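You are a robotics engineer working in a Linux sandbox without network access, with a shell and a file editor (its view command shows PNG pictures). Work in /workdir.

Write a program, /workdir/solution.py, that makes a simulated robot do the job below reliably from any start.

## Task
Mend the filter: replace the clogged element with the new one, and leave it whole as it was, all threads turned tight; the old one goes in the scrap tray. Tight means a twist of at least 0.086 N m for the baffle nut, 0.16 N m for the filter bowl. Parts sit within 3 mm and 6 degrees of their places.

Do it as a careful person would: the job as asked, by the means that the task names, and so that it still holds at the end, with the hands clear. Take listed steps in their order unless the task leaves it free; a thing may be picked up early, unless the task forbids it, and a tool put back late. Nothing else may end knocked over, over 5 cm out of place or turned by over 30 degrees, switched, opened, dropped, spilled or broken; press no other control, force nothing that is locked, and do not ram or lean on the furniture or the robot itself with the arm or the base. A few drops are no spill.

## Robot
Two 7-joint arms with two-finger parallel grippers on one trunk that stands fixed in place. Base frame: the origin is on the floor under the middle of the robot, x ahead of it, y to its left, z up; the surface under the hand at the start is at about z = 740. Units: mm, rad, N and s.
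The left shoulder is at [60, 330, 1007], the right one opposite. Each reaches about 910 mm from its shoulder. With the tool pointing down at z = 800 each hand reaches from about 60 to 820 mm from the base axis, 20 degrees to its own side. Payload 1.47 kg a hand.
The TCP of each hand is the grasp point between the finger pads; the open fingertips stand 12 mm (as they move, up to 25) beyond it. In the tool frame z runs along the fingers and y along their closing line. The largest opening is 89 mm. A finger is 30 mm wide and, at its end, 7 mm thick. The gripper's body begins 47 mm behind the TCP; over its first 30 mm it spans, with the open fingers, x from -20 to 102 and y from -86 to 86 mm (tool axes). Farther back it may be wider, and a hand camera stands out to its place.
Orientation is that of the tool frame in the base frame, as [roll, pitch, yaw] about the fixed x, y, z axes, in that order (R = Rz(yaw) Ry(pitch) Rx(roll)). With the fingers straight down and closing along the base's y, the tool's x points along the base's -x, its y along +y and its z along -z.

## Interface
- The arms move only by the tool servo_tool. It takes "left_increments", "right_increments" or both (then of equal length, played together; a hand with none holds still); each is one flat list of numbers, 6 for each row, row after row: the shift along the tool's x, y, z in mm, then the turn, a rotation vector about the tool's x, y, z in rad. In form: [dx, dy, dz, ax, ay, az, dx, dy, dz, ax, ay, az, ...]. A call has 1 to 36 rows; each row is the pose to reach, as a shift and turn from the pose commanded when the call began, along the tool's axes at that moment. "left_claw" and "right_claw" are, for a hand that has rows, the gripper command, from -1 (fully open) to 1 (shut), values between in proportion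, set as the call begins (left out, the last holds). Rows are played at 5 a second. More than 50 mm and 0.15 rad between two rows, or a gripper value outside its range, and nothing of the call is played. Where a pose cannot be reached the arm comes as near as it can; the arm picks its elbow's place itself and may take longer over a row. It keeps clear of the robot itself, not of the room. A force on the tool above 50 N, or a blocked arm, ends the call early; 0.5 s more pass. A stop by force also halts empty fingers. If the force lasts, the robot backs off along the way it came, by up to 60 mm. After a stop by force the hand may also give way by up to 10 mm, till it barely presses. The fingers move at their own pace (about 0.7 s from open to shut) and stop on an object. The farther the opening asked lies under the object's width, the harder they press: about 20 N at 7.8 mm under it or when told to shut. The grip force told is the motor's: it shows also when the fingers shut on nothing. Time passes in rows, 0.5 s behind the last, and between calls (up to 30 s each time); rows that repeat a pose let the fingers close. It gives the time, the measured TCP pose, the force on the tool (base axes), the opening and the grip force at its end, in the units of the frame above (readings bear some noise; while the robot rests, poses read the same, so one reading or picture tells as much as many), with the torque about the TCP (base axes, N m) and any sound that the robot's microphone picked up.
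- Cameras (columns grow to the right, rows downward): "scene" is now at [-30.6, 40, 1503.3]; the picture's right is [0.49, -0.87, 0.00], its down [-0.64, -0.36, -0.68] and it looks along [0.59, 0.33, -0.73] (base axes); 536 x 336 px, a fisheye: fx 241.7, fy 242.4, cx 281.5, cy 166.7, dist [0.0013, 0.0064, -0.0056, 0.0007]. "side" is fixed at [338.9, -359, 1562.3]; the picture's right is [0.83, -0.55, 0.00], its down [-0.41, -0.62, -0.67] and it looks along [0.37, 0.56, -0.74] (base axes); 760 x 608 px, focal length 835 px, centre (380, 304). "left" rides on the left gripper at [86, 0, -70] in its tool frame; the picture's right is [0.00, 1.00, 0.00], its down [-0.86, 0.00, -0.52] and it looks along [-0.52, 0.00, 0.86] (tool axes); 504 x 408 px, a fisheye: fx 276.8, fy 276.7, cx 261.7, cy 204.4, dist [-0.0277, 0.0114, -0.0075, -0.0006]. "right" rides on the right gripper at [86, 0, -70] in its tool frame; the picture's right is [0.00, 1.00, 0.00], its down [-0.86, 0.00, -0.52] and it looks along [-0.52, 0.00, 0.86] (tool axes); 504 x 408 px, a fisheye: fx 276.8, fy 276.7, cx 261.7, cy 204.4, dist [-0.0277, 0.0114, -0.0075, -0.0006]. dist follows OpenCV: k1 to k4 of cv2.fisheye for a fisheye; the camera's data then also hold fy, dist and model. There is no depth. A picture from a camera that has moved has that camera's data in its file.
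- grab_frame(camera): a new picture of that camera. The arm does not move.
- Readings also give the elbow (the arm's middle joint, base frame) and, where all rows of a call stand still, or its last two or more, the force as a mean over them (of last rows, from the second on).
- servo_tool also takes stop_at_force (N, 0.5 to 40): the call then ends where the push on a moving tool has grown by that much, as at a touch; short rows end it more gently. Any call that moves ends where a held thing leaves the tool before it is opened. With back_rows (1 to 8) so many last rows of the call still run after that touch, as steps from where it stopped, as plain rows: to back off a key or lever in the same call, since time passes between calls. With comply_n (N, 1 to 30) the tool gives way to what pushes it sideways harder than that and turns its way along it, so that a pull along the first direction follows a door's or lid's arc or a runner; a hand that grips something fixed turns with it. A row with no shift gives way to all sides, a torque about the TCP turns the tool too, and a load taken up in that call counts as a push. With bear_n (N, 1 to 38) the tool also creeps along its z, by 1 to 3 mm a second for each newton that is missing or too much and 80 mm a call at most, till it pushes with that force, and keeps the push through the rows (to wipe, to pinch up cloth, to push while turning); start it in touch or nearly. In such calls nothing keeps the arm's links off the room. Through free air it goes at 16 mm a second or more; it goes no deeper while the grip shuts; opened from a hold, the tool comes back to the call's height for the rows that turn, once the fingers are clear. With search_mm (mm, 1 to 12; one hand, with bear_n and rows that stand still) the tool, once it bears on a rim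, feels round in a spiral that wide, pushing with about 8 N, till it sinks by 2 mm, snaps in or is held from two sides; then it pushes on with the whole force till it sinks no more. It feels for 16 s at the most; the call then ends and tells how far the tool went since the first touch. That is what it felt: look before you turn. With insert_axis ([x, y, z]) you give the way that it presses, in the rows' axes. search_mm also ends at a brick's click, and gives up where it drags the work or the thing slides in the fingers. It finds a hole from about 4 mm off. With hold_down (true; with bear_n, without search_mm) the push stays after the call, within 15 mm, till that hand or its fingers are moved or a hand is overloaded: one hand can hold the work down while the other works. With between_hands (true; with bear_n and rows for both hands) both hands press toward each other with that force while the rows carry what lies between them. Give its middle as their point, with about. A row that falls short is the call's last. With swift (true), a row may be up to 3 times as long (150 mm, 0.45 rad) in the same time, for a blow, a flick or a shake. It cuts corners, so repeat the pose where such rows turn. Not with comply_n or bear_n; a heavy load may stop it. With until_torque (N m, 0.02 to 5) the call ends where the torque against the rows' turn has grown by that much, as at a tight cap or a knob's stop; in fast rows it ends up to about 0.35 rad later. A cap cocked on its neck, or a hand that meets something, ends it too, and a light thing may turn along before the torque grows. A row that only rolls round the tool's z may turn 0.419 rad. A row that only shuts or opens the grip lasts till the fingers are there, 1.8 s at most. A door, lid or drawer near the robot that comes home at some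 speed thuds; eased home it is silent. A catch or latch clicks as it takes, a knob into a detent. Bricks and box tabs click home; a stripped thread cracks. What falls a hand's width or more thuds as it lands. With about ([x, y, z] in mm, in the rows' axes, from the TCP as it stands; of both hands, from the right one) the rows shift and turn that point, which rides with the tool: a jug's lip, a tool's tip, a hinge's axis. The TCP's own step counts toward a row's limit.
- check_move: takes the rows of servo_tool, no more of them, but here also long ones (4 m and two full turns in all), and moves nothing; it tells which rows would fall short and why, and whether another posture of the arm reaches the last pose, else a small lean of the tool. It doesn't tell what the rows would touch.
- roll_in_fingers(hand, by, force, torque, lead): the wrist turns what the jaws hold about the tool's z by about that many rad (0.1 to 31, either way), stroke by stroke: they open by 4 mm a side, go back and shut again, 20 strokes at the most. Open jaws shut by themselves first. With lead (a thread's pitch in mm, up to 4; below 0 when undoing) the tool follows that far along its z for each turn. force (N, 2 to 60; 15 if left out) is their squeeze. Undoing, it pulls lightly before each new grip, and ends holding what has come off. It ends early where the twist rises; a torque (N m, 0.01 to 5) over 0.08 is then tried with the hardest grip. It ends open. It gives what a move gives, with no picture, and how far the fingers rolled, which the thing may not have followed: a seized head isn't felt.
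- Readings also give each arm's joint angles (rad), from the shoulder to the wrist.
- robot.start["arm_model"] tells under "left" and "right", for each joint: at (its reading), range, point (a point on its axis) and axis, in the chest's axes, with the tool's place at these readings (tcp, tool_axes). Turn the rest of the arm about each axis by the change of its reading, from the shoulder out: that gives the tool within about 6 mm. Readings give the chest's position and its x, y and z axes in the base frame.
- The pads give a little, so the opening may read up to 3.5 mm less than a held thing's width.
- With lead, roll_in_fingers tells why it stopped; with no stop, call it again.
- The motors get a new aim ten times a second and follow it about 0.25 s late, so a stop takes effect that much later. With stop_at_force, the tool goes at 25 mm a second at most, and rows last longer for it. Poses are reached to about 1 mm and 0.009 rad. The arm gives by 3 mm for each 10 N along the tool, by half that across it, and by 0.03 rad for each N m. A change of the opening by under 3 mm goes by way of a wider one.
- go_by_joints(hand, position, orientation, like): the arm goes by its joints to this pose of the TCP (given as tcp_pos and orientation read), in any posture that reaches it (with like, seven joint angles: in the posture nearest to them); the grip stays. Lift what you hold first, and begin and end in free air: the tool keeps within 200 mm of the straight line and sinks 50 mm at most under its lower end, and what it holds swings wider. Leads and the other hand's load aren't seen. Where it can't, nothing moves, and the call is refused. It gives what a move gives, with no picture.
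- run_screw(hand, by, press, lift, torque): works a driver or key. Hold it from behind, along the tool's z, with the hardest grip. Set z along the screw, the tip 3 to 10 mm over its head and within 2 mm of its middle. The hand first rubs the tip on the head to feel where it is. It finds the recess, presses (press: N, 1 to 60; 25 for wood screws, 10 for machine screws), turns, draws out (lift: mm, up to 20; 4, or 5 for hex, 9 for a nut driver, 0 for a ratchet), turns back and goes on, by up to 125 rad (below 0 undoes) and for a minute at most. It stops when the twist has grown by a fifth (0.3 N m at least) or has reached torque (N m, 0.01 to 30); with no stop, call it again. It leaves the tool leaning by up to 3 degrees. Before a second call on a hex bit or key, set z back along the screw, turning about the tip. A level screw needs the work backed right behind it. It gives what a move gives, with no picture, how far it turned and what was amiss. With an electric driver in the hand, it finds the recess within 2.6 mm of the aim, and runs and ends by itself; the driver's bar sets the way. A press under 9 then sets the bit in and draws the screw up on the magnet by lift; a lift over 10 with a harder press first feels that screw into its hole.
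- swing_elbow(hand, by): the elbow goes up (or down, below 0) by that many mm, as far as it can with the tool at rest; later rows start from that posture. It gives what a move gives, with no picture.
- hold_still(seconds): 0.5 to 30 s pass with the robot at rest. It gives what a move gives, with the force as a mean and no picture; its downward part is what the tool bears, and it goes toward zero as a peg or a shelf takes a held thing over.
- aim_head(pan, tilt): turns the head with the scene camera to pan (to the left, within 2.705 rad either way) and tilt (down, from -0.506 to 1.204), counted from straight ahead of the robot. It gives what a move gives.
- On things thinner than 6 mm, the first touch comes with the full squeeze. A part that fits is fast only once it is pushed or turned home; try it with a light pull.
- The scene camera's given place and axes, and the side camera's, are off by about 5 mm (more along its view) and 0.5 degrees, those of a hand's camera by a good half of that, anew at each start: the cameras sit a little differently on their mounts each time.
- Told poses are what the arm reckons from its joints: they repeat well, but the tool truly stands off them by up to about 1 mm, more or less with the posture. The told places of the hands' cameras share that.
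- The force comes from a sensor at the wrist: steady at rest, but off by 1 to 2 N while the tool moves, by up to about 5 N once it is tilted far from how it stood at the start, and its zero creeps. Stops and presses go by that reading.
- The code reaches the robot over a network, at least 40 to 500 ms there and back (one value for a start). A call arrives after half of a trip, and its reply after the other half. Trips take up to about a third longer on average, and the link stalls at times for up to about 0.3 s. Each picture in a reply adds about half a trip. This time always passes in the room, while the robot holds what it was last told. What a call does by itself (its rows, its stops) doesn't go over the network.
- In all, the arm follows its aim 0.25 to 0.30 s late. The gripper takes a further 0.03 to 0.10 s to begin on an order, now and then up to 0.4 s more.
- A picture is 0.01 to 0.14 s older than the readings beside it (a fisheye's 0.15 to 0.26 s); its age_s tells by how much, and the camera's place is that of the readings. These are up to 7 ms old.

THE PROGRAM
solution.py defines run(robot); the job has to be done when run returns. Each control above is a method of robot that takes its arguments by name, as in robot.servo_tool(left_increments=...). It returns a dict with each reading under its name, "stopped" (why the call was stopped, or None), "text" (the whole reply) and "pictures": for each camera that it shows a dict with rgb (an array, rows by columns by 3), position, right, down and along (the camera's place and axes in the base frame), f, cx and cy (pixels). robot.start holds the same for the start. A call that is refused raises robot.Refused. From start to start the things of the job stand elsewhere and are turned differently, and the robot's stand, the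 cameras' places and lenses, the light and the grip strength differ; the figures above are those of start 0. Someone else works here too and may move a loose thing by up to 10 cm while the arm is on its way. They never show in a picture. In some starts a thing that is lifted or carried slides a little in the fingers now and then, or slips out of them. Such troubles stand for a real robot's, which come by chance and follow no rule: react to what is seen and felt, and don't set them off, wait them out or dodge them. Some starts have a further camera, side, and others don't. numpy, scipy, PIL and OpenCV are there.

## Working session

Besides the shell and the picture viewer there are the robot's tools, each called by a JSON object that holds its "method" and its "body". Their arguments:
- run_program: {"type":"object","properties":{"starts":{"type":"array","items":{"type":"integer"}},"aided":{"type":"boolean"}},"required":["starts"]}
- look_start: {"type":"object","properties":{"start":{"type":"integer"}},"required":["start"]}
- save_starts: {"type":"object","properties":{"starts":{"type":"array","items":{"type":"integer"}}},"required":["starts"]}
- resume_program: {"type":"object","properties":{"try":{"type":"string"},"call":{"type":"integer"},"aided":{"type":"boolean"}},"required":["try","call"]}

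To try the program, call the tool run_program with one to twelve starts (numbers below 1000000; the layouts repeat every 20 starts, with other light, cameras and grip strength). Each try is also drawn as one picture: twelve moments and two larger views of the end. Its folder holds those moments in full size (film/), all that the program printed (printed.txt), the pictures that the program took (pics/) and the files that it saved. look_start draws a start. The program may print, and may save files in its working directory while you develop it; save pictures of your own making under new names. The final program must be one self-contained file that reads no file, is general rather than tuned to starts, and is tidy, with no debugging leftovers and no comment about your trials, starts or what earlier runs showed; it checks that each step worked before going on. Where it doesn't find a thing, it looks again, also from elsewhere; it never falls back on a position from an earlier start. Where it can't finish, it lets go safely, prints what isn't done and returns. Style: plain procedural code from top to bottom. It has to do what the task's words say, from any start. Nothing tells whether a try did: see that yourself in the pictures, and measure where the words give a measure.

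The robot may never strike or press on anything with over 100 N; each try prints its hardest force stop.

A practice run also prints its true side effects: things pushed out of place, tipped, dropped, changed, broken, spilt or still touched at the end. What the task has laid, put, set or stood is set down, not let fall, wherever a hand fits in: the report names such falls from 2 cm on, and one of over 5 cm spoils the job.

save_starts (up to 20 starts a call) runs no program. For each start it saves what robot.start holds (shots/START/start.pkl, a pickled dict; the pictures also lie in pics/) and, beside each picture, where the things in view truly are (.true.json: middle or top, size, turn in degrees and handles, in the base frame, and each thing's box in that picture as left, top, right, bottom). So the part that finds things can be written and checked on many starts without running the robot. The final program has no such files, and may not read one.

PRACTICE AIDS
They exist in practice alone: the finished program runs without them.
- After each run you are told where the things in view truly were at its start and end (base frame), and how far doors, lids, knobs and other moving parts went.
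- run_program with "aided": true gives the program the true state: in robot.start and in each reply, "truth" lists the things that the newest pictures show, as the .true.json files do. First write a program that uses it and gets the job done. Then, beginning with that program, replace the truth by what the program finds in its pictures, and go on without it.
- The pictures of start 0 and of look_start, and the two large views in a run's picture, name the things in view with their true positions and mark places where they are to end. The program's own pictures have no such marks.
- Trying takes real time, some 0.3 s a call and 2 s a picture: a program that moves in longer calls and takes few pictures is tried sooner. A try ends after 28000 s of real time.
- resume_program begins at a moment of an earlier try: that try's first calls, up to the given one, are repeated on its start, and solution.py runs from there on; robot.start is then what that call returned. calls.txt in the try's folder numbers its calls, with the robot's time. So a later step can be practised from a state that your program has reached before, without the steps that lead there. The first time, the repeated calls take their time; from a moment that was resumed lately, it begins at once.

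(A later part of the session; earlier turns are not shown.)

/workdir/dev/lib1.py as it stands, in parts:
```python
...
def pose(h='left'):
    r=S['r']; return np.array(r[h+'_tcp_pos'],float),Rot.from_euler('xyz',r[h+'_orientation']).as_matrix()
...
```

```bash
mkdir -p /workdir/src; cd /workdir; cat > src/a_head.py <<'E'
"""Mend the air filter with the left arm: bowl off, nut off, swap the element, nut on, bowl on.

Lengths are in mm and angles in rad; x and y are those of the base frame, z counts from the bench.
A hand pose is [x, y, z, yaw, lean]: at yaw 0 and lean 0 the fingers point down and the camera is on
the robot's side; a positive lean raises the camera. A thing's place is (middle, axes).
"""
import time
from itertools import product
from types import SimpleNamespace

import cv2
import numpy as np
from scipy import ndimage
from scipy.spatial.transform import Rotation

FILTER, TRAY = "filter", "scrap tray"
BOWL, NUT, OLD, NEW = "filter bowl", "baffle nut", "clogged element", "new element"

# seat: height of its foot on the filter; hold: TCP above its middle; width: where it is held;
# rests: the ways it can lie on the bench, as (tilt, height of its middle).
ELEMENT = dict(height=34, radius=12.5, seat=44, hold=22, width=25, pitch=0, rests=[(0, 17), (1.571, 12.5)])
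PARTS = {
    BOWL: SimpleNamespace(height=88, radius=27.5, seat=44, hold=7, width=50.5, pitch=3, turns=2.3, tight=0.28,
                          rests=[(0, 44), (1.605, 26)]),
    NUT: SimpleNamespace(height=18, radius=15.5, seat=78, hold=21.5, width=22.7, pitch=1, turns=6, tight=0.16,
                         rests=[(0, 9), (1.87, 13), (np.pi, 9)]),
    OLD: SimpleNamespace(**ELEMENT),
    NEW: SimpleNamespace(**ELEMENT),
}
NECK_TOP, STUD_TOP = 55, 89
TRAY_FLOOR, TRAY_RIM = 4, 30

state = SimpleNamespace()


class Stuck(Exception):
    """A step cannot be finished."""


class Slipped(Exception):
    """The held part has left the fingers."""


# ---------------------------------------------------------------- shapes

def turned(vector):
    return cv2.Rodrigues(np.asarray(vector, float))[0]


def lathe(*rings):
    """Corners of a round piece, from (radius, z) pairs."""
    around = np.arange(24) * np.pi / 12
    return np.array([[r * np.cos(a), r * np.sin(a), z] for r, z in rings for a in around])


def block(half_x, half_y, foot, top, chamfer=2.5):
    corners = [(half_x - chamfer, half_y), (half_x, half_y - chamfer)]
    return np.array([[i * x, j * y, z] for i, j, (x, y), z in product((-1, 1), (-1, 1), corners, (foot, top))])


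# What a thing looks like: convex pieces, each of one colour.
LOOKS = {
    FILTER: [("blue", block(44, 57, 0, 8)), ("brass", lathe((5.5, 123), (5.5, 132)))],
    TRAY: [("red", block(55, 55, -15, 15, 4))],
    BOWL: [("clear", lathe((27, -44), (27, -30), (25, 20), (21, 30), (10, 35))),
           ("brass", lathe((5.5, 35), (5.5, 44)))],
    NUT: [("black", lathe((15, -9), (15, -6), (11, 9)))],
    OLD: [("brown", lathe((12.5, -17), (12.5, 17)))],
    NEW: [("white", lathe((12.5, -17), (12.5, 17)))],
}


def fingertip(width):
    """How far the fingertips stand beyond the TCP at this opening."""
    return 25 - 13 * ((width - 10) / 79) ** 2


def finger_blocks(width):
    """Pad, knuckle and link of both fingers, each as eight corners in the tool frame."""
    inner, tip = width / 2, fingertip(width)
    levels = [(tip, inner, inner + 7), (tip - 27, inner, inner + 13), (tip - 33, inner, inner + 24),
              (-50, inner, 60 + 0.6 * inner)]
    return [np.array([[x, side * y, z] for z, *ys in pair for y in ys for x in (-15, 15)])
            for side in (-1, 1) for pair in zip(levels, levels[1:])]


def tool_axes(pose):
    return turned([0, 0, pose[3]]) @ np.diag([-1.0, 1, -1]) @ turned([0, pose[4], 0])


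E
cat > src/c_see.py <<'E'
# ---------------------------------------------------------------- pictures

def in_camera(view, points):
    local = (points + state.origin - view.camera["position"]) @ view.axes
    return local @ turned(state.mount[3:]).T + state.mount[:3]


def to_pixels(camera, local):
    """The fisheye's projection of points in its own axes."""
    off_axis = np.hypot(local[..., 0], local[..., 1]) + 1e-9
    angle = np.arctan2(off_axis, local[..., 2])
    scale = angle * np.polyval([*camera["dist"][::-1], 1], np.minimum(angle, 1.3) ** 2) / off_axis
    return local[..., :2] * scale[..., None] * [camera["f"], camera["fy"]] + [camera["cx"], camera["cy"]]


def sample(image, pixels):
    return cv2.remap(image, pixels.astype(np.float32), None, cv2.INTER_LINEAR)


def ramp(value, zero, one):
    return np.clip((value - zero) / (one - zero), 0, 1)


def bench_colour(rgb):
    """The commonest colour in the upper part of a picture of the bench."""
    pixels = rgb[10:250:3, 60:-60:3].reshape(-1, 3) + 8.0
    warmth = np.log(pixels[:, 0] / pixels[:, 2])
    middle = np.median(warmth)
    for reach in (0.1, 0.06, 0.04, 0.04):
        near = np.abs(warmth - middle) < reach
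        middle = np.median(warmth[near])
    return np.median(pixels[near], axis=0)


def make_view(camera, hand, width):
    """Sort a picture's pixels by colour, with the bench as the grey card, and mask the gripper."""
    relative = ((cv2.GaussianBlur(camera["rgb"].astype(float), (0, 0), 0.7) + 8) / state.bench).astype(np.float32)
    red, light, blue = np.moveaxis(np.log(relative), 2, 0)
    warm, green = red - blue, light - (red + blue) / 2
    cool = ramp(cv2.GaussianBlur(warm, (0, 0), 0.8), -0.03, -0.10)
    plain = ramp(warm, -0.6, -0.4) * ramp(warm, 0.2, 0.1)
    around = cv2.medianBlur(np.clip(relative[..., 1] * 120, 1, 255).astype(np.uint8), 81) / np.float32(120)
    bright = ramp(light - np.log(np.maximum(around, 0.85)), 0.08, 0.22)
    dark = ramp(light, -0.5, -0.85)
    colours = dict(
        blue=ramp(warm, -0.35, -0.75),
        red=ramp(green, -0.15, -0.3) * ramp(warm, 0.1, 0.3),
        brass=ramp(warm, 0.15, 0.4) * ramp(green, 0.0, 0.1),
        brown=ramp(warm, 0.08, 0.18) * ramp(green, -0.3, -0.15) * ramp(green, 0.1, 0.04) * ramp(light, -0.2, -0.5),
        black=plain * np.maximum(ramp(light, -0.7, -1.1), cool * ramp(light, -0.3, -0.6)),
        white=plain * np.maximum(bright, cool * (1 - dark)),
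        clear=plain * np.maximum(cool, ramp(light, -0.7, -1.1)),
        bench=(1 - cool) * (1 - dark) * ramp(green, -0.1, -0.05))
    view = SimpleNamespace(camera=camera, colours=colours,
                           axes=np.column_stack([camera["right"], camera["down"], camera["along"]]),
                           shades=np.dstack([relative[..., 1], 2 * (relative[..., 0] - relative[..., 2])]))
    view.visible = np.zeros(light.shape, np.float32)
    view.visible[4:-45, 4:-4] = 1
    for corners in finger_blocks(width):
        pixels = to_pixels(camera, in_camera(view, hand[:3] + corners @ tool_axes(hand).T))
        cv2.fillConvexPoly(view.visible, cv2.convexHull(pixels.astype(np.int32)), 0)
    view.visible = cv2.erode(view.visible, np.ones((9, 9)))
    return view


# ---------------------------------------------------------------- finding things in pictures

def outline(view, corners, count=48):
    """Points spread over the outline of a convex piece, and their outward normals in the picture."""
    pixels = to_pixels(view.camera, in_camera(view, corners))
    first = cv2.convexHull(pixels.astype(np.float32), returnPoints=False).ravel()
    second = np.roll(first, -1)
    sides = pixels[second] - pixels[first]
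    lengths = np.linalg.norm(sides, axis=1) + 1e-9
    along = (np.arange(count) + 0.5) * lengths.sum() / count
    side = np.searchsorted(np.cumsum(lengths), along)
    left = ((np.cumsum(lengths)[side] - along) / lengths[side])[:, None]
    normals = sides[side, ::-1] * [1, -1] / lengths[side, None]
    return left * corners[first[side]] + (1 - left) * corners[second[side]], normals


def match_edges(view, colour, corners, middle, reach):
    """Look up to reach mm across the outline for where the colour ends.

    Gives, for each visible point, the edge's offset in pixels, its strength, and how the point
    moves with the six freedoms of the thing and the six of the camera.
    """
    points, normals = outline(view, corners)
    local = in_camera(view, points)
    pixels = to_pixels(view.camera, local)
    span = np.ceil(max(1.5, reach * view.camera["f"] / np.linalg.norm(local[0])) * 2) / 2
    steps = np.arange(-span - 3, span + 3.1, 0.5)
    across = pixels[:, None] + steps[:, None] * normals[:, None]
    drop = ndimage.correlate1d(sample(view.colours[colour], across), [0.2] * 5 + [0] * 3 + [-0.2] * 5)[:, 6:-6]
    slope = np.linalg.norm(np.gradient(sample(view.shades, across), axis=1), axis=2)[:, 6:-6]
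    steps = steps[6:-6]
    response = np.maximum(drop, 0) * (slope + 1e-3) * np.exp(-0.5 * (steps / span) ** 2)
    best = response.argmax(axis=1)
    peak = response ** 4 * (np.abs(steps - steps[best, None]) <= 1) + 1e-20
    offsets = peak @ steps / peak.sum(axis=1)
    shift = ((to_pixels(view.camera, local[:, None] + 0.1 * np.eye(3)) - pixels[:, None]) @ normals[..., None])[..., 0] / 0.1
    world_shift = shift @ view.axes.T
    moves = np.hstack([world_shift, np.cross(points - middle, world_shift), shift, np.cross(local, shift)])
    seen = sample(view.visible, pixels[None])[0] > 0.5
    return offsets[seen], np.maximum(drop[np.arange(len(best)), best], 0)[seen], moves[seen]


def fit(name, place, views, freedom, reaches):
    """Pull a thing's outline onto the edges in the pictures. Gives its place and the share of it that fits.

    freedom: how readily it shifts along and turns about x, y, z; six more entries free the camera's mount.
    """
    middle, axes = place
    freedom = np.r_[freedom, np.zeros(12 - len(freedom))]
    for reach in reaches:
        pieces = [[np.concatenate(column) for column in
                   zip(*(match_edges(view, colour, middle + corners @ axes.T, middle, reach) for view in views))]
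                  for colour, corners in LOOKS[name]]
        offsets, strength, moves = (np.concatenate(column) for column in zip(*pieces))
        moves, change = moves * freedom, np.zeros(12)
        for tolerance in (2 * reach, reach, reach / 2):
            weighted = moves.T * strength / (1 + ((offsets - moves @ change) / tolerance) ** 2)
            change = np.linalg.solve(weighted @ moves + np.eye(12), weighted @ offsets)
        change *= freedom
        middle, axes = middle + change[:3], turned(change[3:6]) @ axes
        state.mount = state.mount + change[6:]
    shares = [np.sum(strength / (1 + (offsets / 1.2) ** 2)) / max(len(offsets), 30 * len(views))
              for offsets, strength, _ in pieces]
    return (middle, axes), float(np.mean(shares))


E
cat > dev/vis.py <<'E'
import sys,glob,pickle,time,importlib.util
import numpy as np, cv2
from PIL import Image
np.set_printoptions(precision=2,suppress=True,linewidth=200)
def load(files):
    import types
    m=types.ModuleType('sol'); exec(compile(''.join(open(f).read() for f in files),'sol','exec'),m.__dict__); return m
def hand(e):
    p,R=e['pose']; return np.r_[p-[0,0,740],np.arctan2(-R[0,1],R[1,1]),np.arctan2(R[2,0],-R[2,2])]
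def draw(S,view,items,sc=2,crop=None,text=''):
    im=cv2.resize((255*(view.camera['rgb']/255.)**.8).astype('u1'),None,fx=sc,fy=sc,interpolation=cv2.INTER_CUBIC); c=None
    for name,(m,a) in items:
        for col,cs in S.LOOKS[name]:
            P,n=S.outline(view,m+cs@a.T); px=(S.to_pixels(view.camera,S.in_camera(view,P))+.5)*sc-.5
            if c is None: c=px.mean(0)
            for p in px: cv2.circle(im,tuple(np.round(p*16).astype(int).tolist()),16,(0,255,0),-1,cv2.LINE_AA,4)
    cs,_=cv2.findContours(cv2.resize(view.visible,None,fx=sc,fy=sc).astype('u1'),cv2.RETR_LIST,cv2.CHAIN_APPROX_NONE); cv2.drawContours(im,cs,-1,(255,0,255),1)
    if crop: im=cv2.getRectSubPix(im,(crop,crop),tuple(map(float,c)))
    cv2.putText(im,text,(3,14),0,.45,(255,255,0),1)
    return im
def sheet(ims,cols,out='/workdir/v/a.png',sc=1):
    ims=ims+[ims[0]*0]*(-len(ims)%cols)
    im=np.vstack([np.hstack(ims[i:i+cols]) for i in range(0,len(ims),cols)])
    if sc!=1: im=cv2.resize(im,None,fx=sc,fy=sc,interpolation=cv2.INTER_AREA)
    Image.fromarray(im).save(out); print(im.shape)
E
cat > /tmp/a.py <<'E'
import sys; sys.path.insert(0,'/workdir/dev')
from vis import *
S=load(['src/a_head.py','src/c_see.py']); st=S.state
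ims=[]; M={}
for f in sorted(glob.glob('runs/00[68]_*/log.pkl')):
    L=pickle.load(open(f,'rb'))
    if len(L)<8: continue
    st.origin=np.array([0,0,740.]); st.mount=np.zeros(6); st.bench=S.bench_colour(L[0]['pic']['rgb'])
    F=np.array(L[4]['truth']['filter bowl']['centre'],float); F[2]=0
    V=[S.make_view(e['pic'],hand(e),e['w']) for e in L if e['tag'] in('cal','survey')]
    t=time.time()
    pl,q=S.fit(S.FILTER,(F+[2,-2,0],np.eye(3)),V,[5,5,0,0,0,.1,3,3,3,.006,.006,.006],(8,6,4,3,2,1.5,1,1))
    print(f,len(V),pl[0]-F,round(pl[1][1,0],3),round(q,2),st.mount[:3],st.mount[3:]*1e3,round(time.time()-t,2)); M[f]=st.mount
    o=[S.match_edges(v,'blue',pl[0]+S.LOOKS[S.FILTER][0][1]@pl[1].T,pl[0],1.5) for v in V]
    print('    ',[(round(float(np.average(a,weights=b)),2),round(float(np.sqrt(np.average(a*a,weights=b))),2)) for a,b,_ in o])
    if f.split('/')[1] in('008_start6','008_start16'):
        ims+=[draw(S,v,[(S.FILTER,pl)],3,620) for v in V[-4:-1]]
pickle.dump(M,open('dev/mounts.pkl','wb'))
sheet(ims,3)
E
python3 /tmp/a.py
```

```text
runs/006_start1/log.pkl 7 [0.66 0.47 0.  ] -0.005 0.73 [-0.51 -0.65 -2.28] [-3.22 -0.22 -6.11] 0.04
     [(-0.08, 0.22), (0.01, 0.4), (0.11, 0.23), (-0.08, 0.45), (0.01, 0.28), (0.19, 0.35), (0.09, 0.4)]
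runs/006_start3/log.pkl 7 [0.62 1.34 0.  ] -0.0 0.73 [ 1.46 -1.99  1.75] [2.24 1.86 1.08] 0.04
     [(-0.25, 0.37), (0.08, 0.35), (0.02, 0.14), (-0.19, 0.34), (-0.24, 0.44), (0.03, 0.16), (0.13, 0.42)]
runs/006_start6/log.pkl 7 [ 0.04 -0.06  0.  ] -0.0 0.73 [0.9  1.69 2.35] [ 1.11 -3.07 -2.96] 0.04
     [(-0.16, 0.28), (0.04, 0.21), (0.01, 0.22), (-0.18, 0.39), (-0.17, 0.31), (0.07, 0.29), (0.03, 0.38)]
runs/006_start7/log.pkl 7 [ 0.16 -0.78  0.  ] 0.001 0.75 [-1.69  2.03  3.73] [-2.04 -8.12 -3.58] 0.04
     [(-0.23, 0.32), (0.07, 0.27), (-0.02, 0.29), (-0.14, 0.28), (-0.25, 0.36), (0.18, 0.36), (0.01, 0.38)]
runs/008_start10/log.pkl 8 [ 0.75 -1.13  0.  ] -0.002 0.65 [-2.16 -1.42  2.18] [-4.34 -1.65 -8.45] 0.04
     [(0.08, 0.18), (-0.07, 0.2), (-0.09, 0.73), (0.22, 1.18), (0.25, 0.44), (-0.29, 0.56), (0.13, 0.2), (0.33, 0.57)]
runs/008_start12/log.pkl 8 [-0.23  0.53  0.  ] -0.0 0.74 [-1.92 -1.69  2.26] [-3.88 -0.7  -4.34] 0.04
     [(-0.05, 0.23), (-0.15, 0.23), (0.05, 0.18), (0.07, 0.15), (0.01, 0.24), (-0.14, 0.3), (0.15, 0.2), (0.19, 0.36)]
runs/008_start15/log.pkl 8 [-0.21 -0.07  0.  ] 0.002 0.69 [0.18 1.12 3.4 ] [-9.48 -1.07 -1.4 ] 0.04
     [(0.14, 0.35), (0.02, 0.48), (-0.04, 0.51), (0.2, 0.43), (0.12, 0.34), (-0.18, 0.44), (0.24, 0.42), (0.33, 0.59)]
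runs/008_start16/log.pkl 8 [-0.01  0.3   0.  ] -0.001 0.73 [ 2.56 -3.32  6.15] [-2.68 -6.18  1.69] 0.04
     [(0.06, 0.19), (-0.19, 0.32), (0.02, 0.22), (0.09, 0.28), (0.22, 0.54), (-0.26, 0.46), (0.16, 0.43), (0.22, 0.52)]
runs/008_start6/log.pkl 8 [-0.2   0.09  0.  ] -0.001 0.74 [0.6  2.27 3.36] [ 5.65 -2.   -3.1 ] 0.04
     [(-0.01, 0.15), (-0.11, 0.19), (0.08, 0.46), (0.1, 0.16), (-0.12, 0.46), (-0.11, 0.35), (0.11, 0.21), (0.13, 0.42)]
runs/008_start7/log.pkl 8 [-0.3  -0.89  0.  ] -0.004 0.75 [-2.68  2.27  4.3 ] [ 0.55 -4.52 -6.87] 0.04
     [(-0.1, 0.24), (-0.2, 0.26), (0.04, 0.35), (-0.07, 0.3), (-0.09, 0.36), (-0.09, 0.29), (0.1, 0.28), (0.13, 0.37)]
runs/008_start8/log.pkl 8 [-0.32  0.71  0.  ] -0.004 0.7 [ 1.23  0.35 -3.29] [5.76 7.49 0.63] 0.04
     [(0.02, 0.24), (-0.05, 0.25), (0.17, 0.58), (0.2, 0.55), (0.09, 0.48), (-0.1, 0.46), (0.16, 0.27), (0.19, 0.52)]
runs/008_start9/log.pkl 8 [-0.74  0.47  0.  ] -0.002 0.75 [-0.42 -3.05  2.14] [-2.6   1.06 -5.42] 0.04
     [(-0.08, 0.22), (-0.15, 0.25), (0.09, 0.47), (0.06, 0.13), (-0.03, 0.22), (-0.06, 0.27), (0.12, 0.33), (0.12, 0.42)]
(1240, 1860, 3)
```

View /workdir/v/a.png

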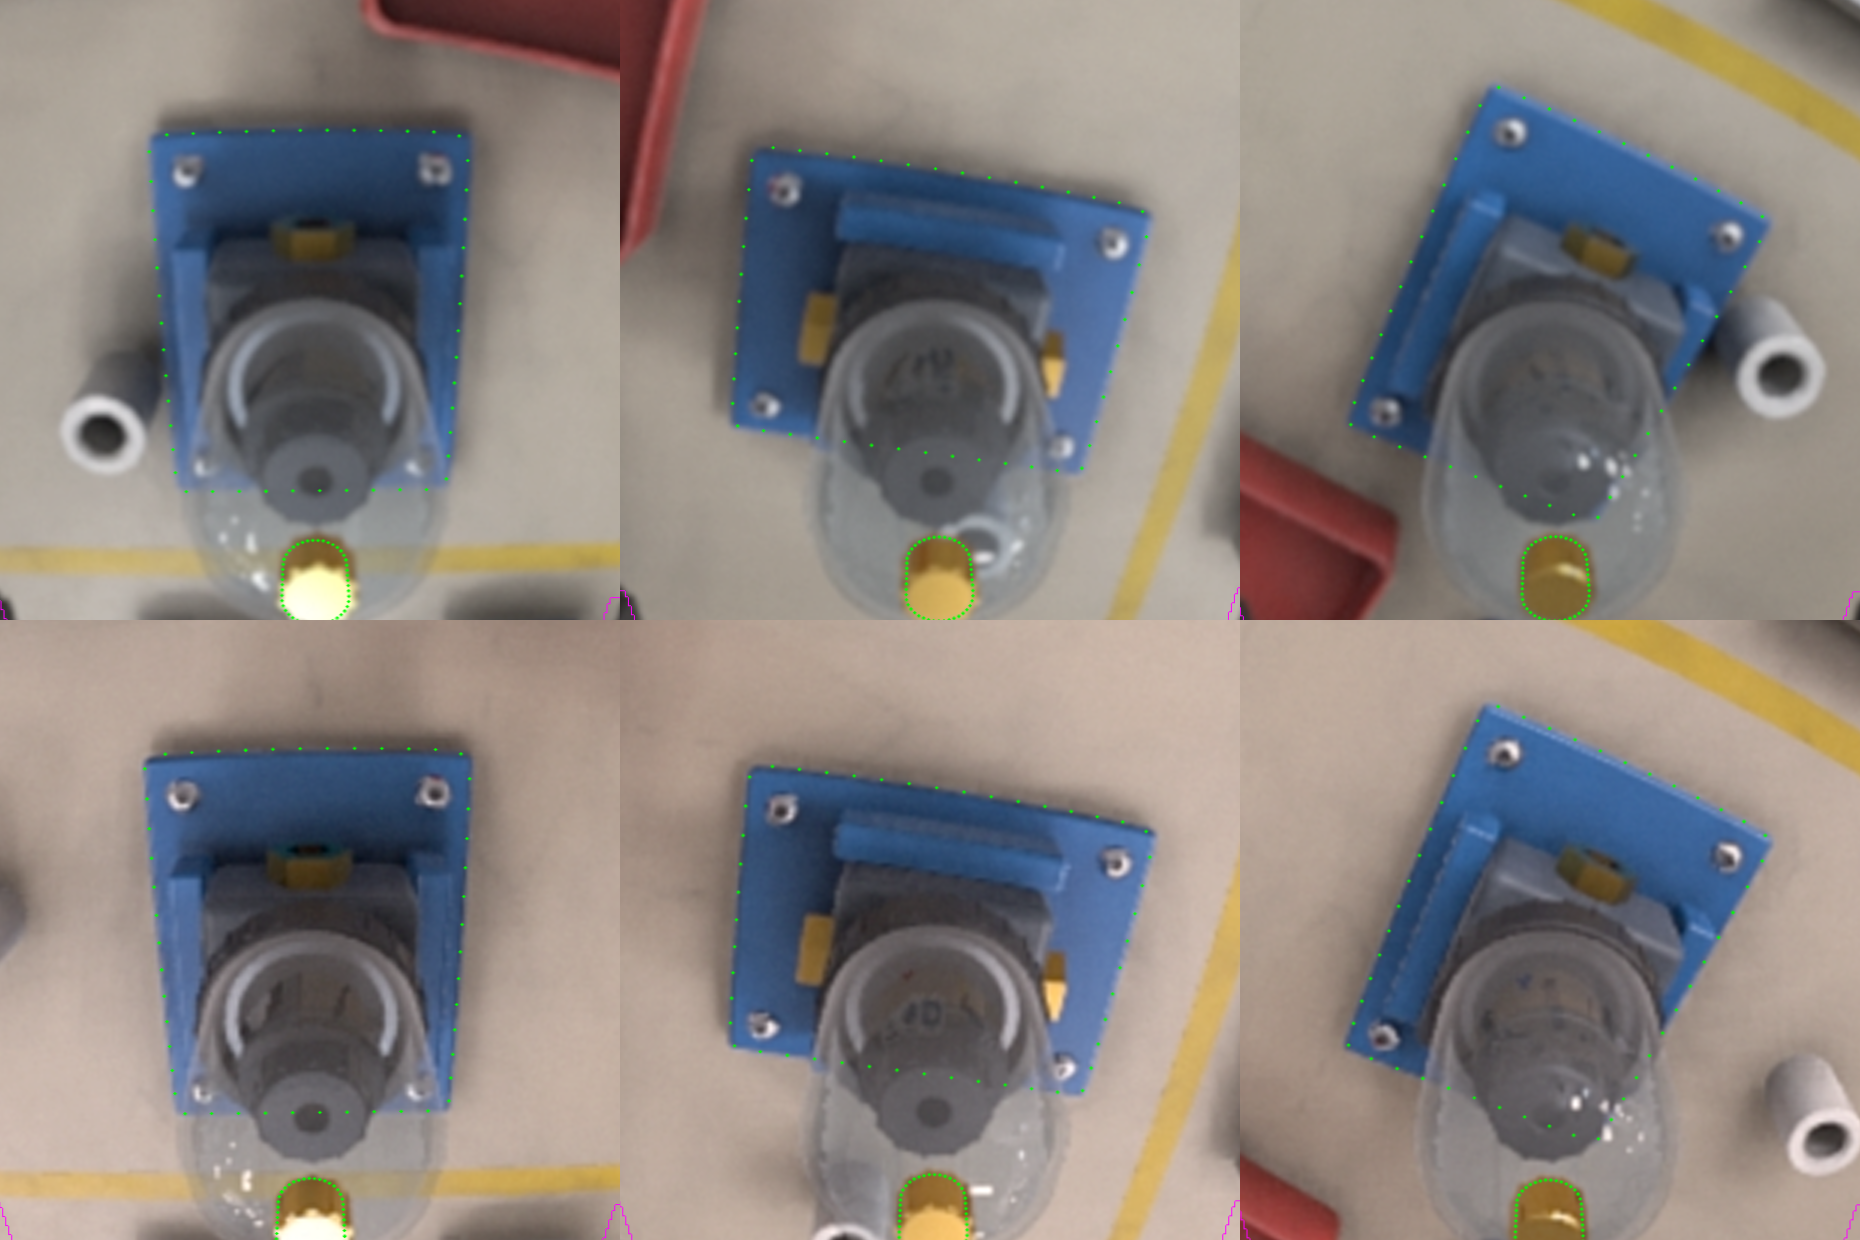

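```bash
cd /workdir; cat >> src/c_see.py <<'E'
def grid_points(height):
    return np.dstack([*GRID, np.full(GRID[0].shape, float(height))])


def likely_spots(name, view, count):
    """Where on the bench the picture has a patch of about the thing's colour and size."""
    colour, corners = LOOKS[name][0]
    size = max(3, round(np.ptp(corners[:, 0]) / CELL))
    pixels = to_pixels(view.camera, in_camera(view, grid_points(min(25, np.ptp(corners[:, 2]) / 2))))
    patch = sample(view.colours[colour] * view.visible, pixels)
    score = ndimage.gaussian_filter(patch, 0.3 * size) - ndimage.gaussian_filter(patch, 0.7 * size)
    peaks = np.argwhere((score == ndimage.maximum_filter(score, size)) & (score > 0.06))
    return sorted((grid_points(0)[i, j, :2] for i, j in peaks), key=lambda xy: -score[cell_of(xy)])[:count]


E
sed -i 's/^state = SimpleNamespace()/CELL = 4\nGRID = np.mgrid[160:1000:CELL, -400:640:CELL]\n\nstate = SimpleNamespace()/' src/a_head.py
cat > /tmp/a.py <<'E'
import sys; sys.path.insert(0,'/workdir/dev')
from vis import *
from scipy.optimize import minimize
S=load(['src/a_head.py','src/c_see.py']); st=S.state
D=[]
for f in sorted(glob.glob('runs/00[68]_*/log.pkl')):
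    L=pickle.load(open(f,'rb'))
    if len(L)<8: continue
    st.origin=np.array([0,0,740.]); st.mount=np.zeros(6); st.bench=S.bench_colour(L[0]['pic']['rgb'])
    F=np.array(L[4]['truth']['filter bowl']['centre'],float); F[2]=0
    V=[S.make_view(e['pic'],hand(e),e['w']) for e in L if e['tag'] in('cal','survey','pre filter bowl')]
    for v in V: v.colours={k:v.colours[k] for k in('blue','brass')}
    D.append((F,V))
def cost(x,pr=False):
    S.LOOKS[S.FILTER]=[("blue", S.block(x[0],x[1],0,x[2],1.5)),("brass", S.lathe((x[3],x[4]),(x[3],x[5])))]
    Q=[];M=[]
    for F,V in D:
        st.mount=np.zeros(6)
        pl,q=S.fit(S.FILTER,(F,np.eye(3)),V,[5,5,0,0,0,.1,3,3,3,.006,.006,.006],(6,3,2,1,1)); Q.append(q); M.append(np.r_[st.mount[:3],st.mount[3:]*1e3,(pl[0]-F)[:2]])
    if pr: print(x,np.mean(Q),np.mean(M,0),np.std(M,0))
    return -np.mean(Q)
x=np.array([44,57,8,5.5,123,132.]); cost(x,1)
b=cost(x)
for st_ in (.5,.5,.25):
  for i in range(6):
    for s in (1,-1):
        while True:
            y=x.copy(); y[i]+=s*st_; c=cost(y)
            if c<b: b=c;x=y
            else: break
  cost(x,1)
E
python3 /tmp/a.py
```

```text
[ 44.   57.    8.    5.5 123.  132. ] 0.7092332632063929 [-0.16 -0.35  2.12 -1.77 -1.71 -3.15  0.    0.07] [1.57 2.03 2.36 4.04 3.84 3.33 0.42 0.69]
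[ 44.   57.    7.5   6.  123.  132. ] 0.750722838769958 [-0.    0.11  2.7   0.34 -2.18 -3.71 -0.    0.06] [1.59 2.04 2.34 4.3  3.69 3.36 0.41 0.67]
[ 44.   57.5   7.5   6.  123.  132. ] 0.7514968669247151 [ 0.1   0.4   3.29  1.72 -2.85 -3.38  0.01  0.07] [1.62 2.05 2.4  4.15 3.57 3.45 0.41 0.67]
[ 44.25  57.25   7.25   6.   122.75 131.75] 0.7544103024978109 [ 0.08  0.47  3.01  1.33 -2.74 -3.33  0.02  0.06] [1.6  2.05 2.38 4.2  3.68 3.39 0.41 0.67]
```

```bash
cd /workdir; sed -i 's/block(44, 57, 0, 8))/block(44, 57, 0, 7.5, 1.5))/; s/(5.5, 123), (5.5, 132)/(6, 123), (6, 132)/; s/(5.5, 35), (5.5, 44)/(6, 35), (6, 44)/; s/chamfer=2.5/chamfer/' src/a_head.py
cat >> src/c_see.py <<'E'
def cell_of(points):
    cells = np.rint((np.asarray(points)[..., :2] - GRID[:, 0, 0]) / CELL).astype(int)
    return tuple(np.moveaxis(np.clip(cells, 0, np.array(GRID[0].shape) - 1), -1, 0))


def resting_places(name, xy):
    """The ways in which the thing could rest on the bench at this spot."""
    if name not in PARTS:
        height = 15 if name == TRAY else 0
        return [(np.r_[xy, height], turned([0, 0, yaw])) for yaw in np.arange(6) * np.pi / 6]
    return [(np.r_[xy, height], turned([0, 0, yaw]) @ turned([0, tilt, 0]))
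            for tilt, height in PARTS[name].rests
            for yaw in np.arange(10 if 0 < tilt < 3 else 1) * np.pi / 5]


def sightings(name, views, spots):
    """Fits of the thing near these spots, as (place, share that fits), the best first."""
    size = np.ptp(LOOKS[name][0][1][:, 0])
    rough = [fit(name, place, views, SLIDE, (4 + size / 6, 3 + size / 12, 4, 2))
             for xy in spots for place in resting_places(name, xy)]
    rough.sort(key=lambda found: -found[1])
    return sorted((fit(name, place, views, SLIDE, (3, 2, 1, 1)) for place, _ in rough[:8]), key=lambda found: -found[1])


E
sed -i 's/^CELL = 4/SLIDE, TUMBLE = [5, 5, 0, 0, 0, 0.3], [5, 5, 5, 0.2, 0.2, 0.2]\nCELL = 4/' src/a_head.py
cat > dev/t_find.py <<'E'
import sys; sys.path.insert(0,'/workdir/dev')
from vis import *
from collections import defaultdict
S=load(['src/a_head.py','src/c_see.py']); st=S.state
R=defaultdict(list); bad=defaultdict(list)
names=[getattr(S,n) for n in sys.argv[1].split(',')]
for f in sorted(glob.glob('runs/00[68]_*/log.pkl')):
    L=pickle.load(open(f,'rb'))
    if len(L)<8: continue
    st.origin=np.array([0,0,740.]); st.mount=np.zeros(6); st.bench=S.bench_colour(L[0]['pic']['rgb'])
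    F=np.array(L[4]['truth']['filter bowl']['centre'],float); F[2]=0
    V=[S.make_view(e['pic'],hand(e),e['w']) for e in L if e['tag'] in('cal','survey')]
    pl,q=S.fit(S.FILTER,(F,np.eye(3)),V,[5,5,0,0,0,.1,3,3,3,.006,.006,.006],(6,3,2,1,1)); mount=st.mount
    for i,e in enumerate(L):
        v=S.make_view(e['pic'],hand(e),e['w'])
        for n in names:
            st.mount=mount
            if n==S.FILTER:
                if e['tag']!='survey': continue
                st.mount=np.zeros(6); P=F
            else:
                if n not in e['truth']: continue
                P=np.array(e['truth'][n]['centre'],float)-[0,0,740]
            px=S.to_pixels(v.camera,S.in_camera(v,P+np.array([[a,b,0] for a in(-1,1) for b in(-1,1)])*np.ptp(S.LOOKS[n][0][1][:,0])*.4))
            inview=S.sample(v.visible,px[None]).min()>.5 and P[2]<50
            t=time.time(); s=S.sightings(n,[v],S.likely_spots(n,v,5)); t=time.time()-t
            if not s:
                if inview: R[n,'miss'].append([0,0])
                continue
            pl,q=s[0]; d=pl[0]-P; dist=np.linalg.norm(S.in_camera(v,P)); tag='%s %d %.2f'%(f[5:-8].replace('start',''),i,q)
            if np.linalg.norm(d)<10:
                if inview: R[n,'hit'].append([q,t])
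                if e['tag'].split()[0] in('near','put') and e['tag'].endswith(n): R[n,'acc'].append((d@S.tool_axes(hand(e)))[:2])
                if q<.5 and inview: bad[n].append(draw(S,v,[(n,pl)],2,230,'low '+tag))
            else:
                R[n,'false'].append([q,t])
                if q>.5: bad[n].append(draw(S,v,[(n,pl)],2,230,'FALSE '+tag))
                if inview: R[n,'miss'].append([q,t]); bad[n].append(draw(S,v,[(n,(P,np.eye(3)))],2,230,'MISS '+tag))
for k in sorted(R):
    v=np.array(R[k]); print(k,len(v),np.percentile(v[:,0],[0,10,50,90,100]),np.percentile(v[:,1],[0,10,50,90,100]))
ims=[]
for n in names:
    k=40//len(names); b=bad[n]; ims+=b[::max(1,-(-len(b)//k))]
sheet(ims,8)
E
time python3 dev/t_find.py FILTER,TRAY,NEW,NUT,BOWL,OLD
```

```text
('baffle nut', 'acc') 12 [-1.66 -0.96  0.23  2.6   3.22] [-1.17 -1.04 -0.69 -0.03  0.51]
('baffle nut', 'false') 238 [0.32 0.44 0.54 0.64 0.81] [0.1  0.11 0.13 0.14 0.16]
('baffle nut', 'hit') 56 [0.64 0.8  0.91 0.93 0.94] [0.1  0.11 0.12 0.14 0.14]
('baffle nut', 'miss') 2 [0.5  0.53 0.65 0.77 0.8 ] [0.11 0.11 0.12 0.13 0.13]
('clogged element', 'acc') 6 [-4.96 -4.46 -3.5  -2.63 -2.6 ] [-0.34 -0.26  0.07  1.45  1.91]
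('clogged element', 'false') 259 [0.04 0.16 0.27 0.47 0.93] [0.03 0.06 0.1  0.12 0.13]
('clogged element', 'hit') 31 [0.7  0.8  0.88 0.91 0.95] [0.07 0.08 0.1  0.12 0.12]
('clogged element', 'miss') 3 [0.63 0.65 0.75 0.77 0.78] [0.08 0.09 0.12 0.12 0.12]
('filter', 'false') 20 [0.27 0.3  0.3  0.31 0.33] [0.1  0.1  0.12 0.14 0.14]
('filter', 'hit') 24 [0.71 0.75 0.78 0.82 0.83] [0.1  0.11 0.13 0.14 0.14]
('filter', 'miss') 20 [0.27 0.3  0.3  0.31 0.33] [0.1  0.1  0.12 0.14 0.14]
('filter bowl', 'acc') 13 [-0.85 -0.62 -0.06  1.01  1.2 ] [-1.34 -0.88 -0.37  0.5   0.72]
('filter bowl', 'false') 243 [0.16 0.25 0.36 0.52 0.81] [0.17 0.18 0.21 0.23 0.26]
('filter bowl', 'hit') 42 [0.31 0.6  0.78 0.88 0.92] [0.18 0.19 0.21 0.23 0.25]
('filter bowl', 'miss') 4 [0.38 0.39 0.44 0.71 0.81] [0.18 0.18 0.19 0.22 0.24]
('new element', 'acc') 6 [-1.08 -0.99 -0.61  0.16  0.4 ] [-1.35 -1.26 -0.69  0.15  0.73]
('new element', 'false') 198 [0.34 0.44 0.52 0.63 0.76] [0.09 0.1  0.12 0.13 0.21]
('new element', 'hit') 97 [0.53 0.71 0.85 0.91 0.94] [0.1  0.1  0.12 0.14 0.17]
('new element', 'miss') 94 [0.41 0.46 0.53 0.64 0.7 ] [0.09 0.1  0.12 0.14 0.21]
('scrap tray', 'false') 88 [0.   0.01 0.08 0.3  0.7 ] [0.03 0.03 0.03 0.04 0.05]
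('scrap tray', 'hit') 81 [0.49 0.59 0.66 0.78 0.86] [0.03 0.03 0.03 0.05 0.05]
(920, 1840, 3)
real	3m7.260s
user	3m6.204s
sys	0m1.622s
```

View /workdir/v/a.png

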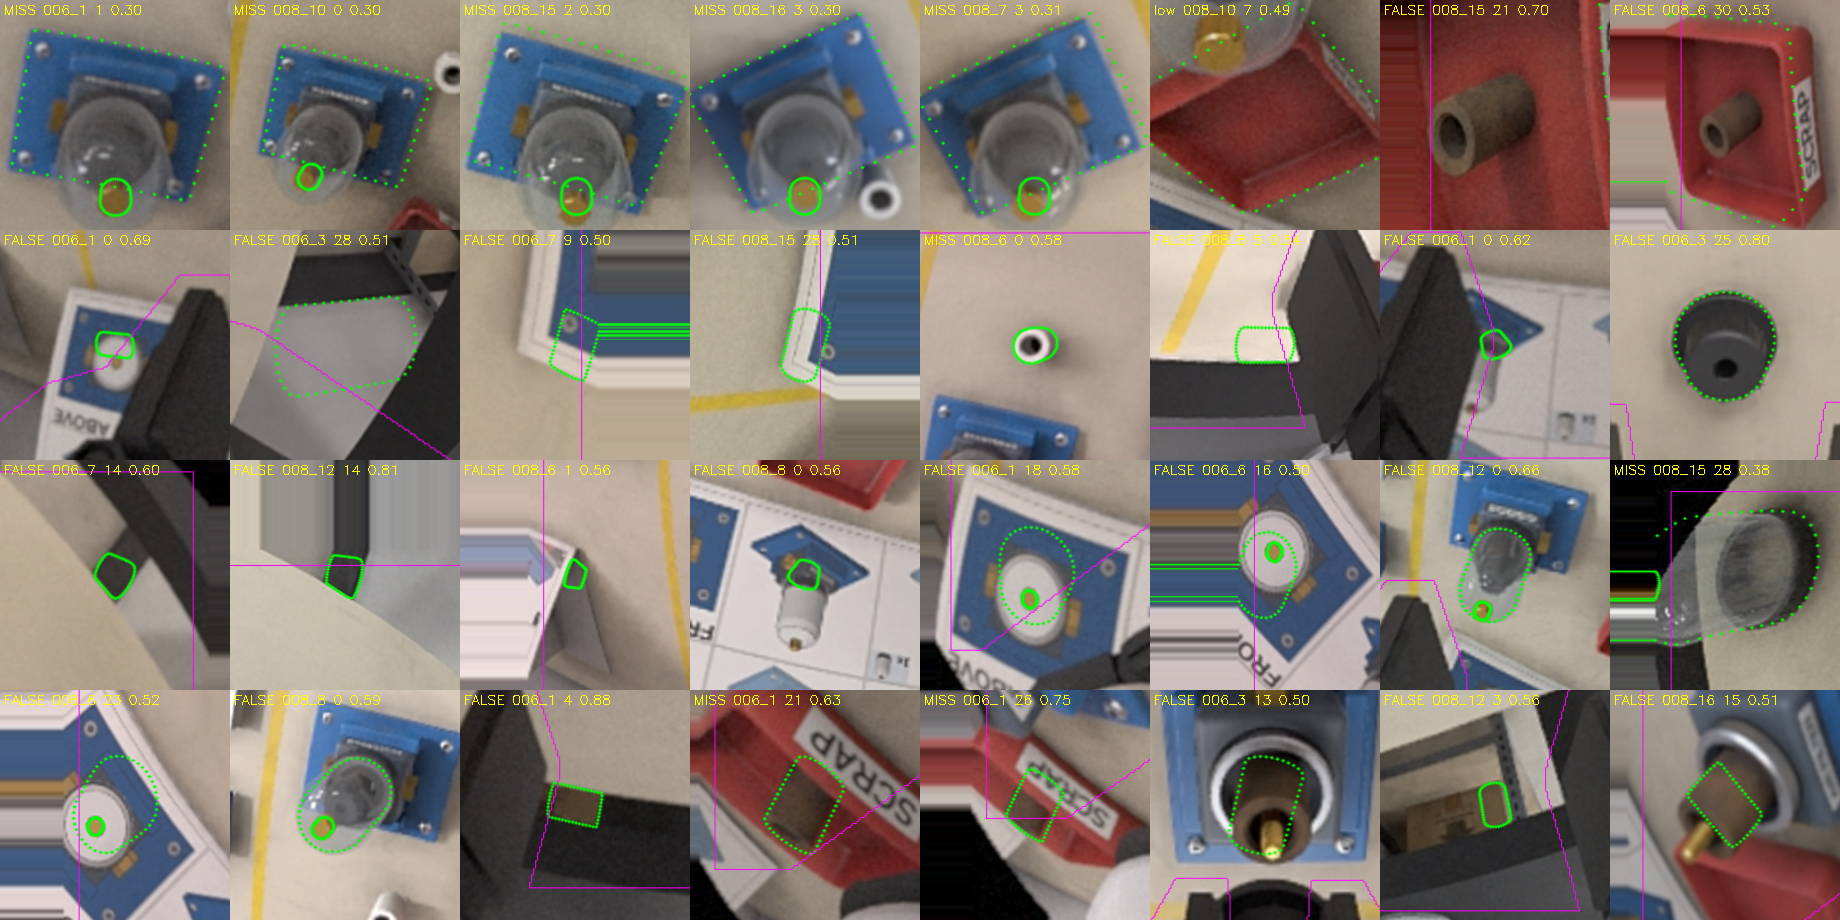

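```bash
cd /workdir; cat > /tmp/a.py <<'E'
import sys; sys.path.insert(0,'/workdir/dev')
from vis import *
from collections import defaultdict
import copy
S=load(['src/a_head.py','src/c_see.py']); st=S.state
D=defaultdict(list)
for f in sorted(glob.glob('runs/00[68]_*/log.pkl')):
    L=pickle.load(open(f,'rb'))
    if len(L)<8: continue
    st.origin=np.array([0,0,740.]); st.mount=np.zeros(6); st.bench=S.bench_colour(L[0]['pic']['rgb'])
    F=np.array(L[4]['truth']['filter bowl']['centre'],float); F[2]=0
    V=[S.make_view(e['pic'],hand(e),e['w']) for e in L if e['tag'] in('cal','survey')]
    pl,q=S.fit(S.FILTER,(F,np.eye(3)),V,[5,5,0,0,0,.1,3,3,3,.006,.006,.006],(6,3,2,1,1)); mount=st.mount; off=pl[0]-F
    for i,e in enumerate(L):
        v=S.make_view(e['pic'],hand(e),e['w'])
        for n in (S.TRAY,S.NUT,S.BOWL,S.NEW):
            if n not in e['truth']: continue
            t=e['truth'][n]; P=np.array(t['centre'],float)-[0,0,740]+off
            px=S.to_pixels(v.camera,S.in_camera(v,P+S.LOOKS[n][0][1]*1.1))
            if S.sample(v.visible,px[None]).min()<.5 or P[2]>50 or np.linalg.norm(S.in_camera(v,P))>(330 if n==S.TRAY else 260): continue
            v2=copy.copy(v); v2.colours={c:v.colours[c] for c,_ in S.LOOKS[n]}
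            pl=(P,S.turned([0,0,np.radians(t['yaw'])])) if t['tilt']<5 else S.sightings(n,[v],[P[:2]])[0][0]
            D[n].append((mount,v2,pl,S.tool_axes(hand(e)),e['tag']))
mk={S.TRAY:(lambda x:[('red',np.vstack([S.block(x[0],x[0],x[4]-1,x[4],x[2]),S.block(x[1],x[1],-15,-14,x[3])]))],[55,55,4,4,15]),
 S.NUT:(lambda x:[('black',S.lathe((x[0],-9),(x[0],x[1]),(x[2],x[3])))],[15,-6,11,9]),
 S.NEW:(lambda x:[('white',S.lathe((x[0],x[2]),(x[1],x[3])))],[12.5,12.5,-17,17]),
 S.BOWL:(lambda x:[("clear", S.lathe((x[0], -44), (x[0], -30), (x[1], 20), (x[2], 30), (x[3], 35))),("brass", S.lathe((6, 35), (6, 44)))],[27,25,21,10])}
for n,(fn,x) in mk.items():
    def cost(x,pr=False):
        S.LOOKS[n]=fn(x); Q=[];E=[]
        for mount,v,pl,R,tag in D[n]:
            st.mount=mount; p,q=S.fit(n,pl,[v],S.SLIDE,(3,2,1,1)); Q.append(q); E.append(((p[0]-pl[0])@R)[:2])
        if pr: print(n,len(Q),x,np.percentile(Q,[0,10,50]),np.mean(E,0),np.std(E,0),np.abs(E).max(0))
        return -np.mean(Q)
    x=np.array(x,float); b=cost(x,1)
    for st_ in (1,.5,.25):
      for i in range(len(x)):
        for s in (1,-1):
            while True:
                y=x.copy(); y[i]+=s*st_; c=cost(y)
                if c<b-2e-4: b=c;x=y
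                else: break
    cost(x,1)
E
time python3 /tmp/a.py
```

```text
scrap tray 7 [55. 55.  4.  4. 15.] [0.61 0.71 0.79] [-1.43 -1.07] [1.08 1.49] [2.48 2.66]
scrap tray 7 [54.5 52.   5.   4.  15. ] [0.78 0.86 0.94] [0.15 0.04] [0.76 0.72] [1.36 1.12]
baffle nut 38 [15. -6. 11.  9.] [0.   0.73 0.86] [-0.08 -0.38] [0.54 0.37] [1.02 1.11]
baffle nut 38 [16.   -7.   10.25  9.25] [0.   0.87 0.93] [-0.75  0.03] [0.47 0.48] [1.78 1.1 ]
new element 96 [ 12.5  12.5 -17.   17. ] [0.2  0.47 0.81] [-0.43  0.19] [0.67 0.72] [4.18 1.73]
new element 96 [ 12.5  12.5 -16.5  17.5] [0.2  0.47 0.81] [-0.27  0.16] [0.71 0.82] [4.02 1.89]
filter bowl 22 [27. 25. 21. 10.] [0.51 0.77 0.82] [ 0.17 -0.13] [0.57 0.49] [1.27 1.25]
filter bowl 22 [27.   25.   20.75 10.  ] [0.51 0.77 0.82] [ 0.14 -0.13] [0.57 0.49] [1.31 1.26]
real	0m21.333s
user	0m19.168s
sys	0m1.402s
```

```bash
cd /workdir; sed -i 's/    TRAY: \[("red", block(55, 55, -15, 15, 4))\],/    TRAY: [("red", np.vstack([block(52, 52, -15, -14, 4), block(54.5, 54.5, 14, 15, 5)]))],/; s/lathe((15, -9), (15, -6), (11, 9))/lathe((15.7, -9), (15.7, -7), (10.7, 9))/' src/a_head.py
python3 - <<'E'
s=open('/tmp/a.py').read()
s=s[:s.index('mk={')]+'''
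ims=[]
for n in (S.NEW,S.NUT,S.BOWL):
  r=[]
  for mount,v,pl,R,tag in D[n]:
    st.mount=mount; p,q=S.fit(n,pl,[v],S.SLIDE,(3,2,1,1)); yaw=np.arctan2(-R[0,1],R[1,1])%6.28
    a=draw(S,v,[(n,p)],2,180,'%.2f y%.1f %s'%(q,yaw,tag)); v2=copy.copy(v); v2.camera=dict(v.camera,rgb=np.dstack([(v.colours[S.LOOKS[n][0][0]]*255).astype('u1')]*3))
    r.append((q,np.hstack([a,draw(S,v2,[(n,p)],2,180)])))
  r.sort(key=lambda x:x[0]); ims+=[x[1] for x in r[:21 if n==S.NEW else 2]]
sheet(ims,5)
'''
open('/tmp/b.py','w').write(s)
E
python3 /tmp/b.py
```

```text
(900, 1800, 3)
```

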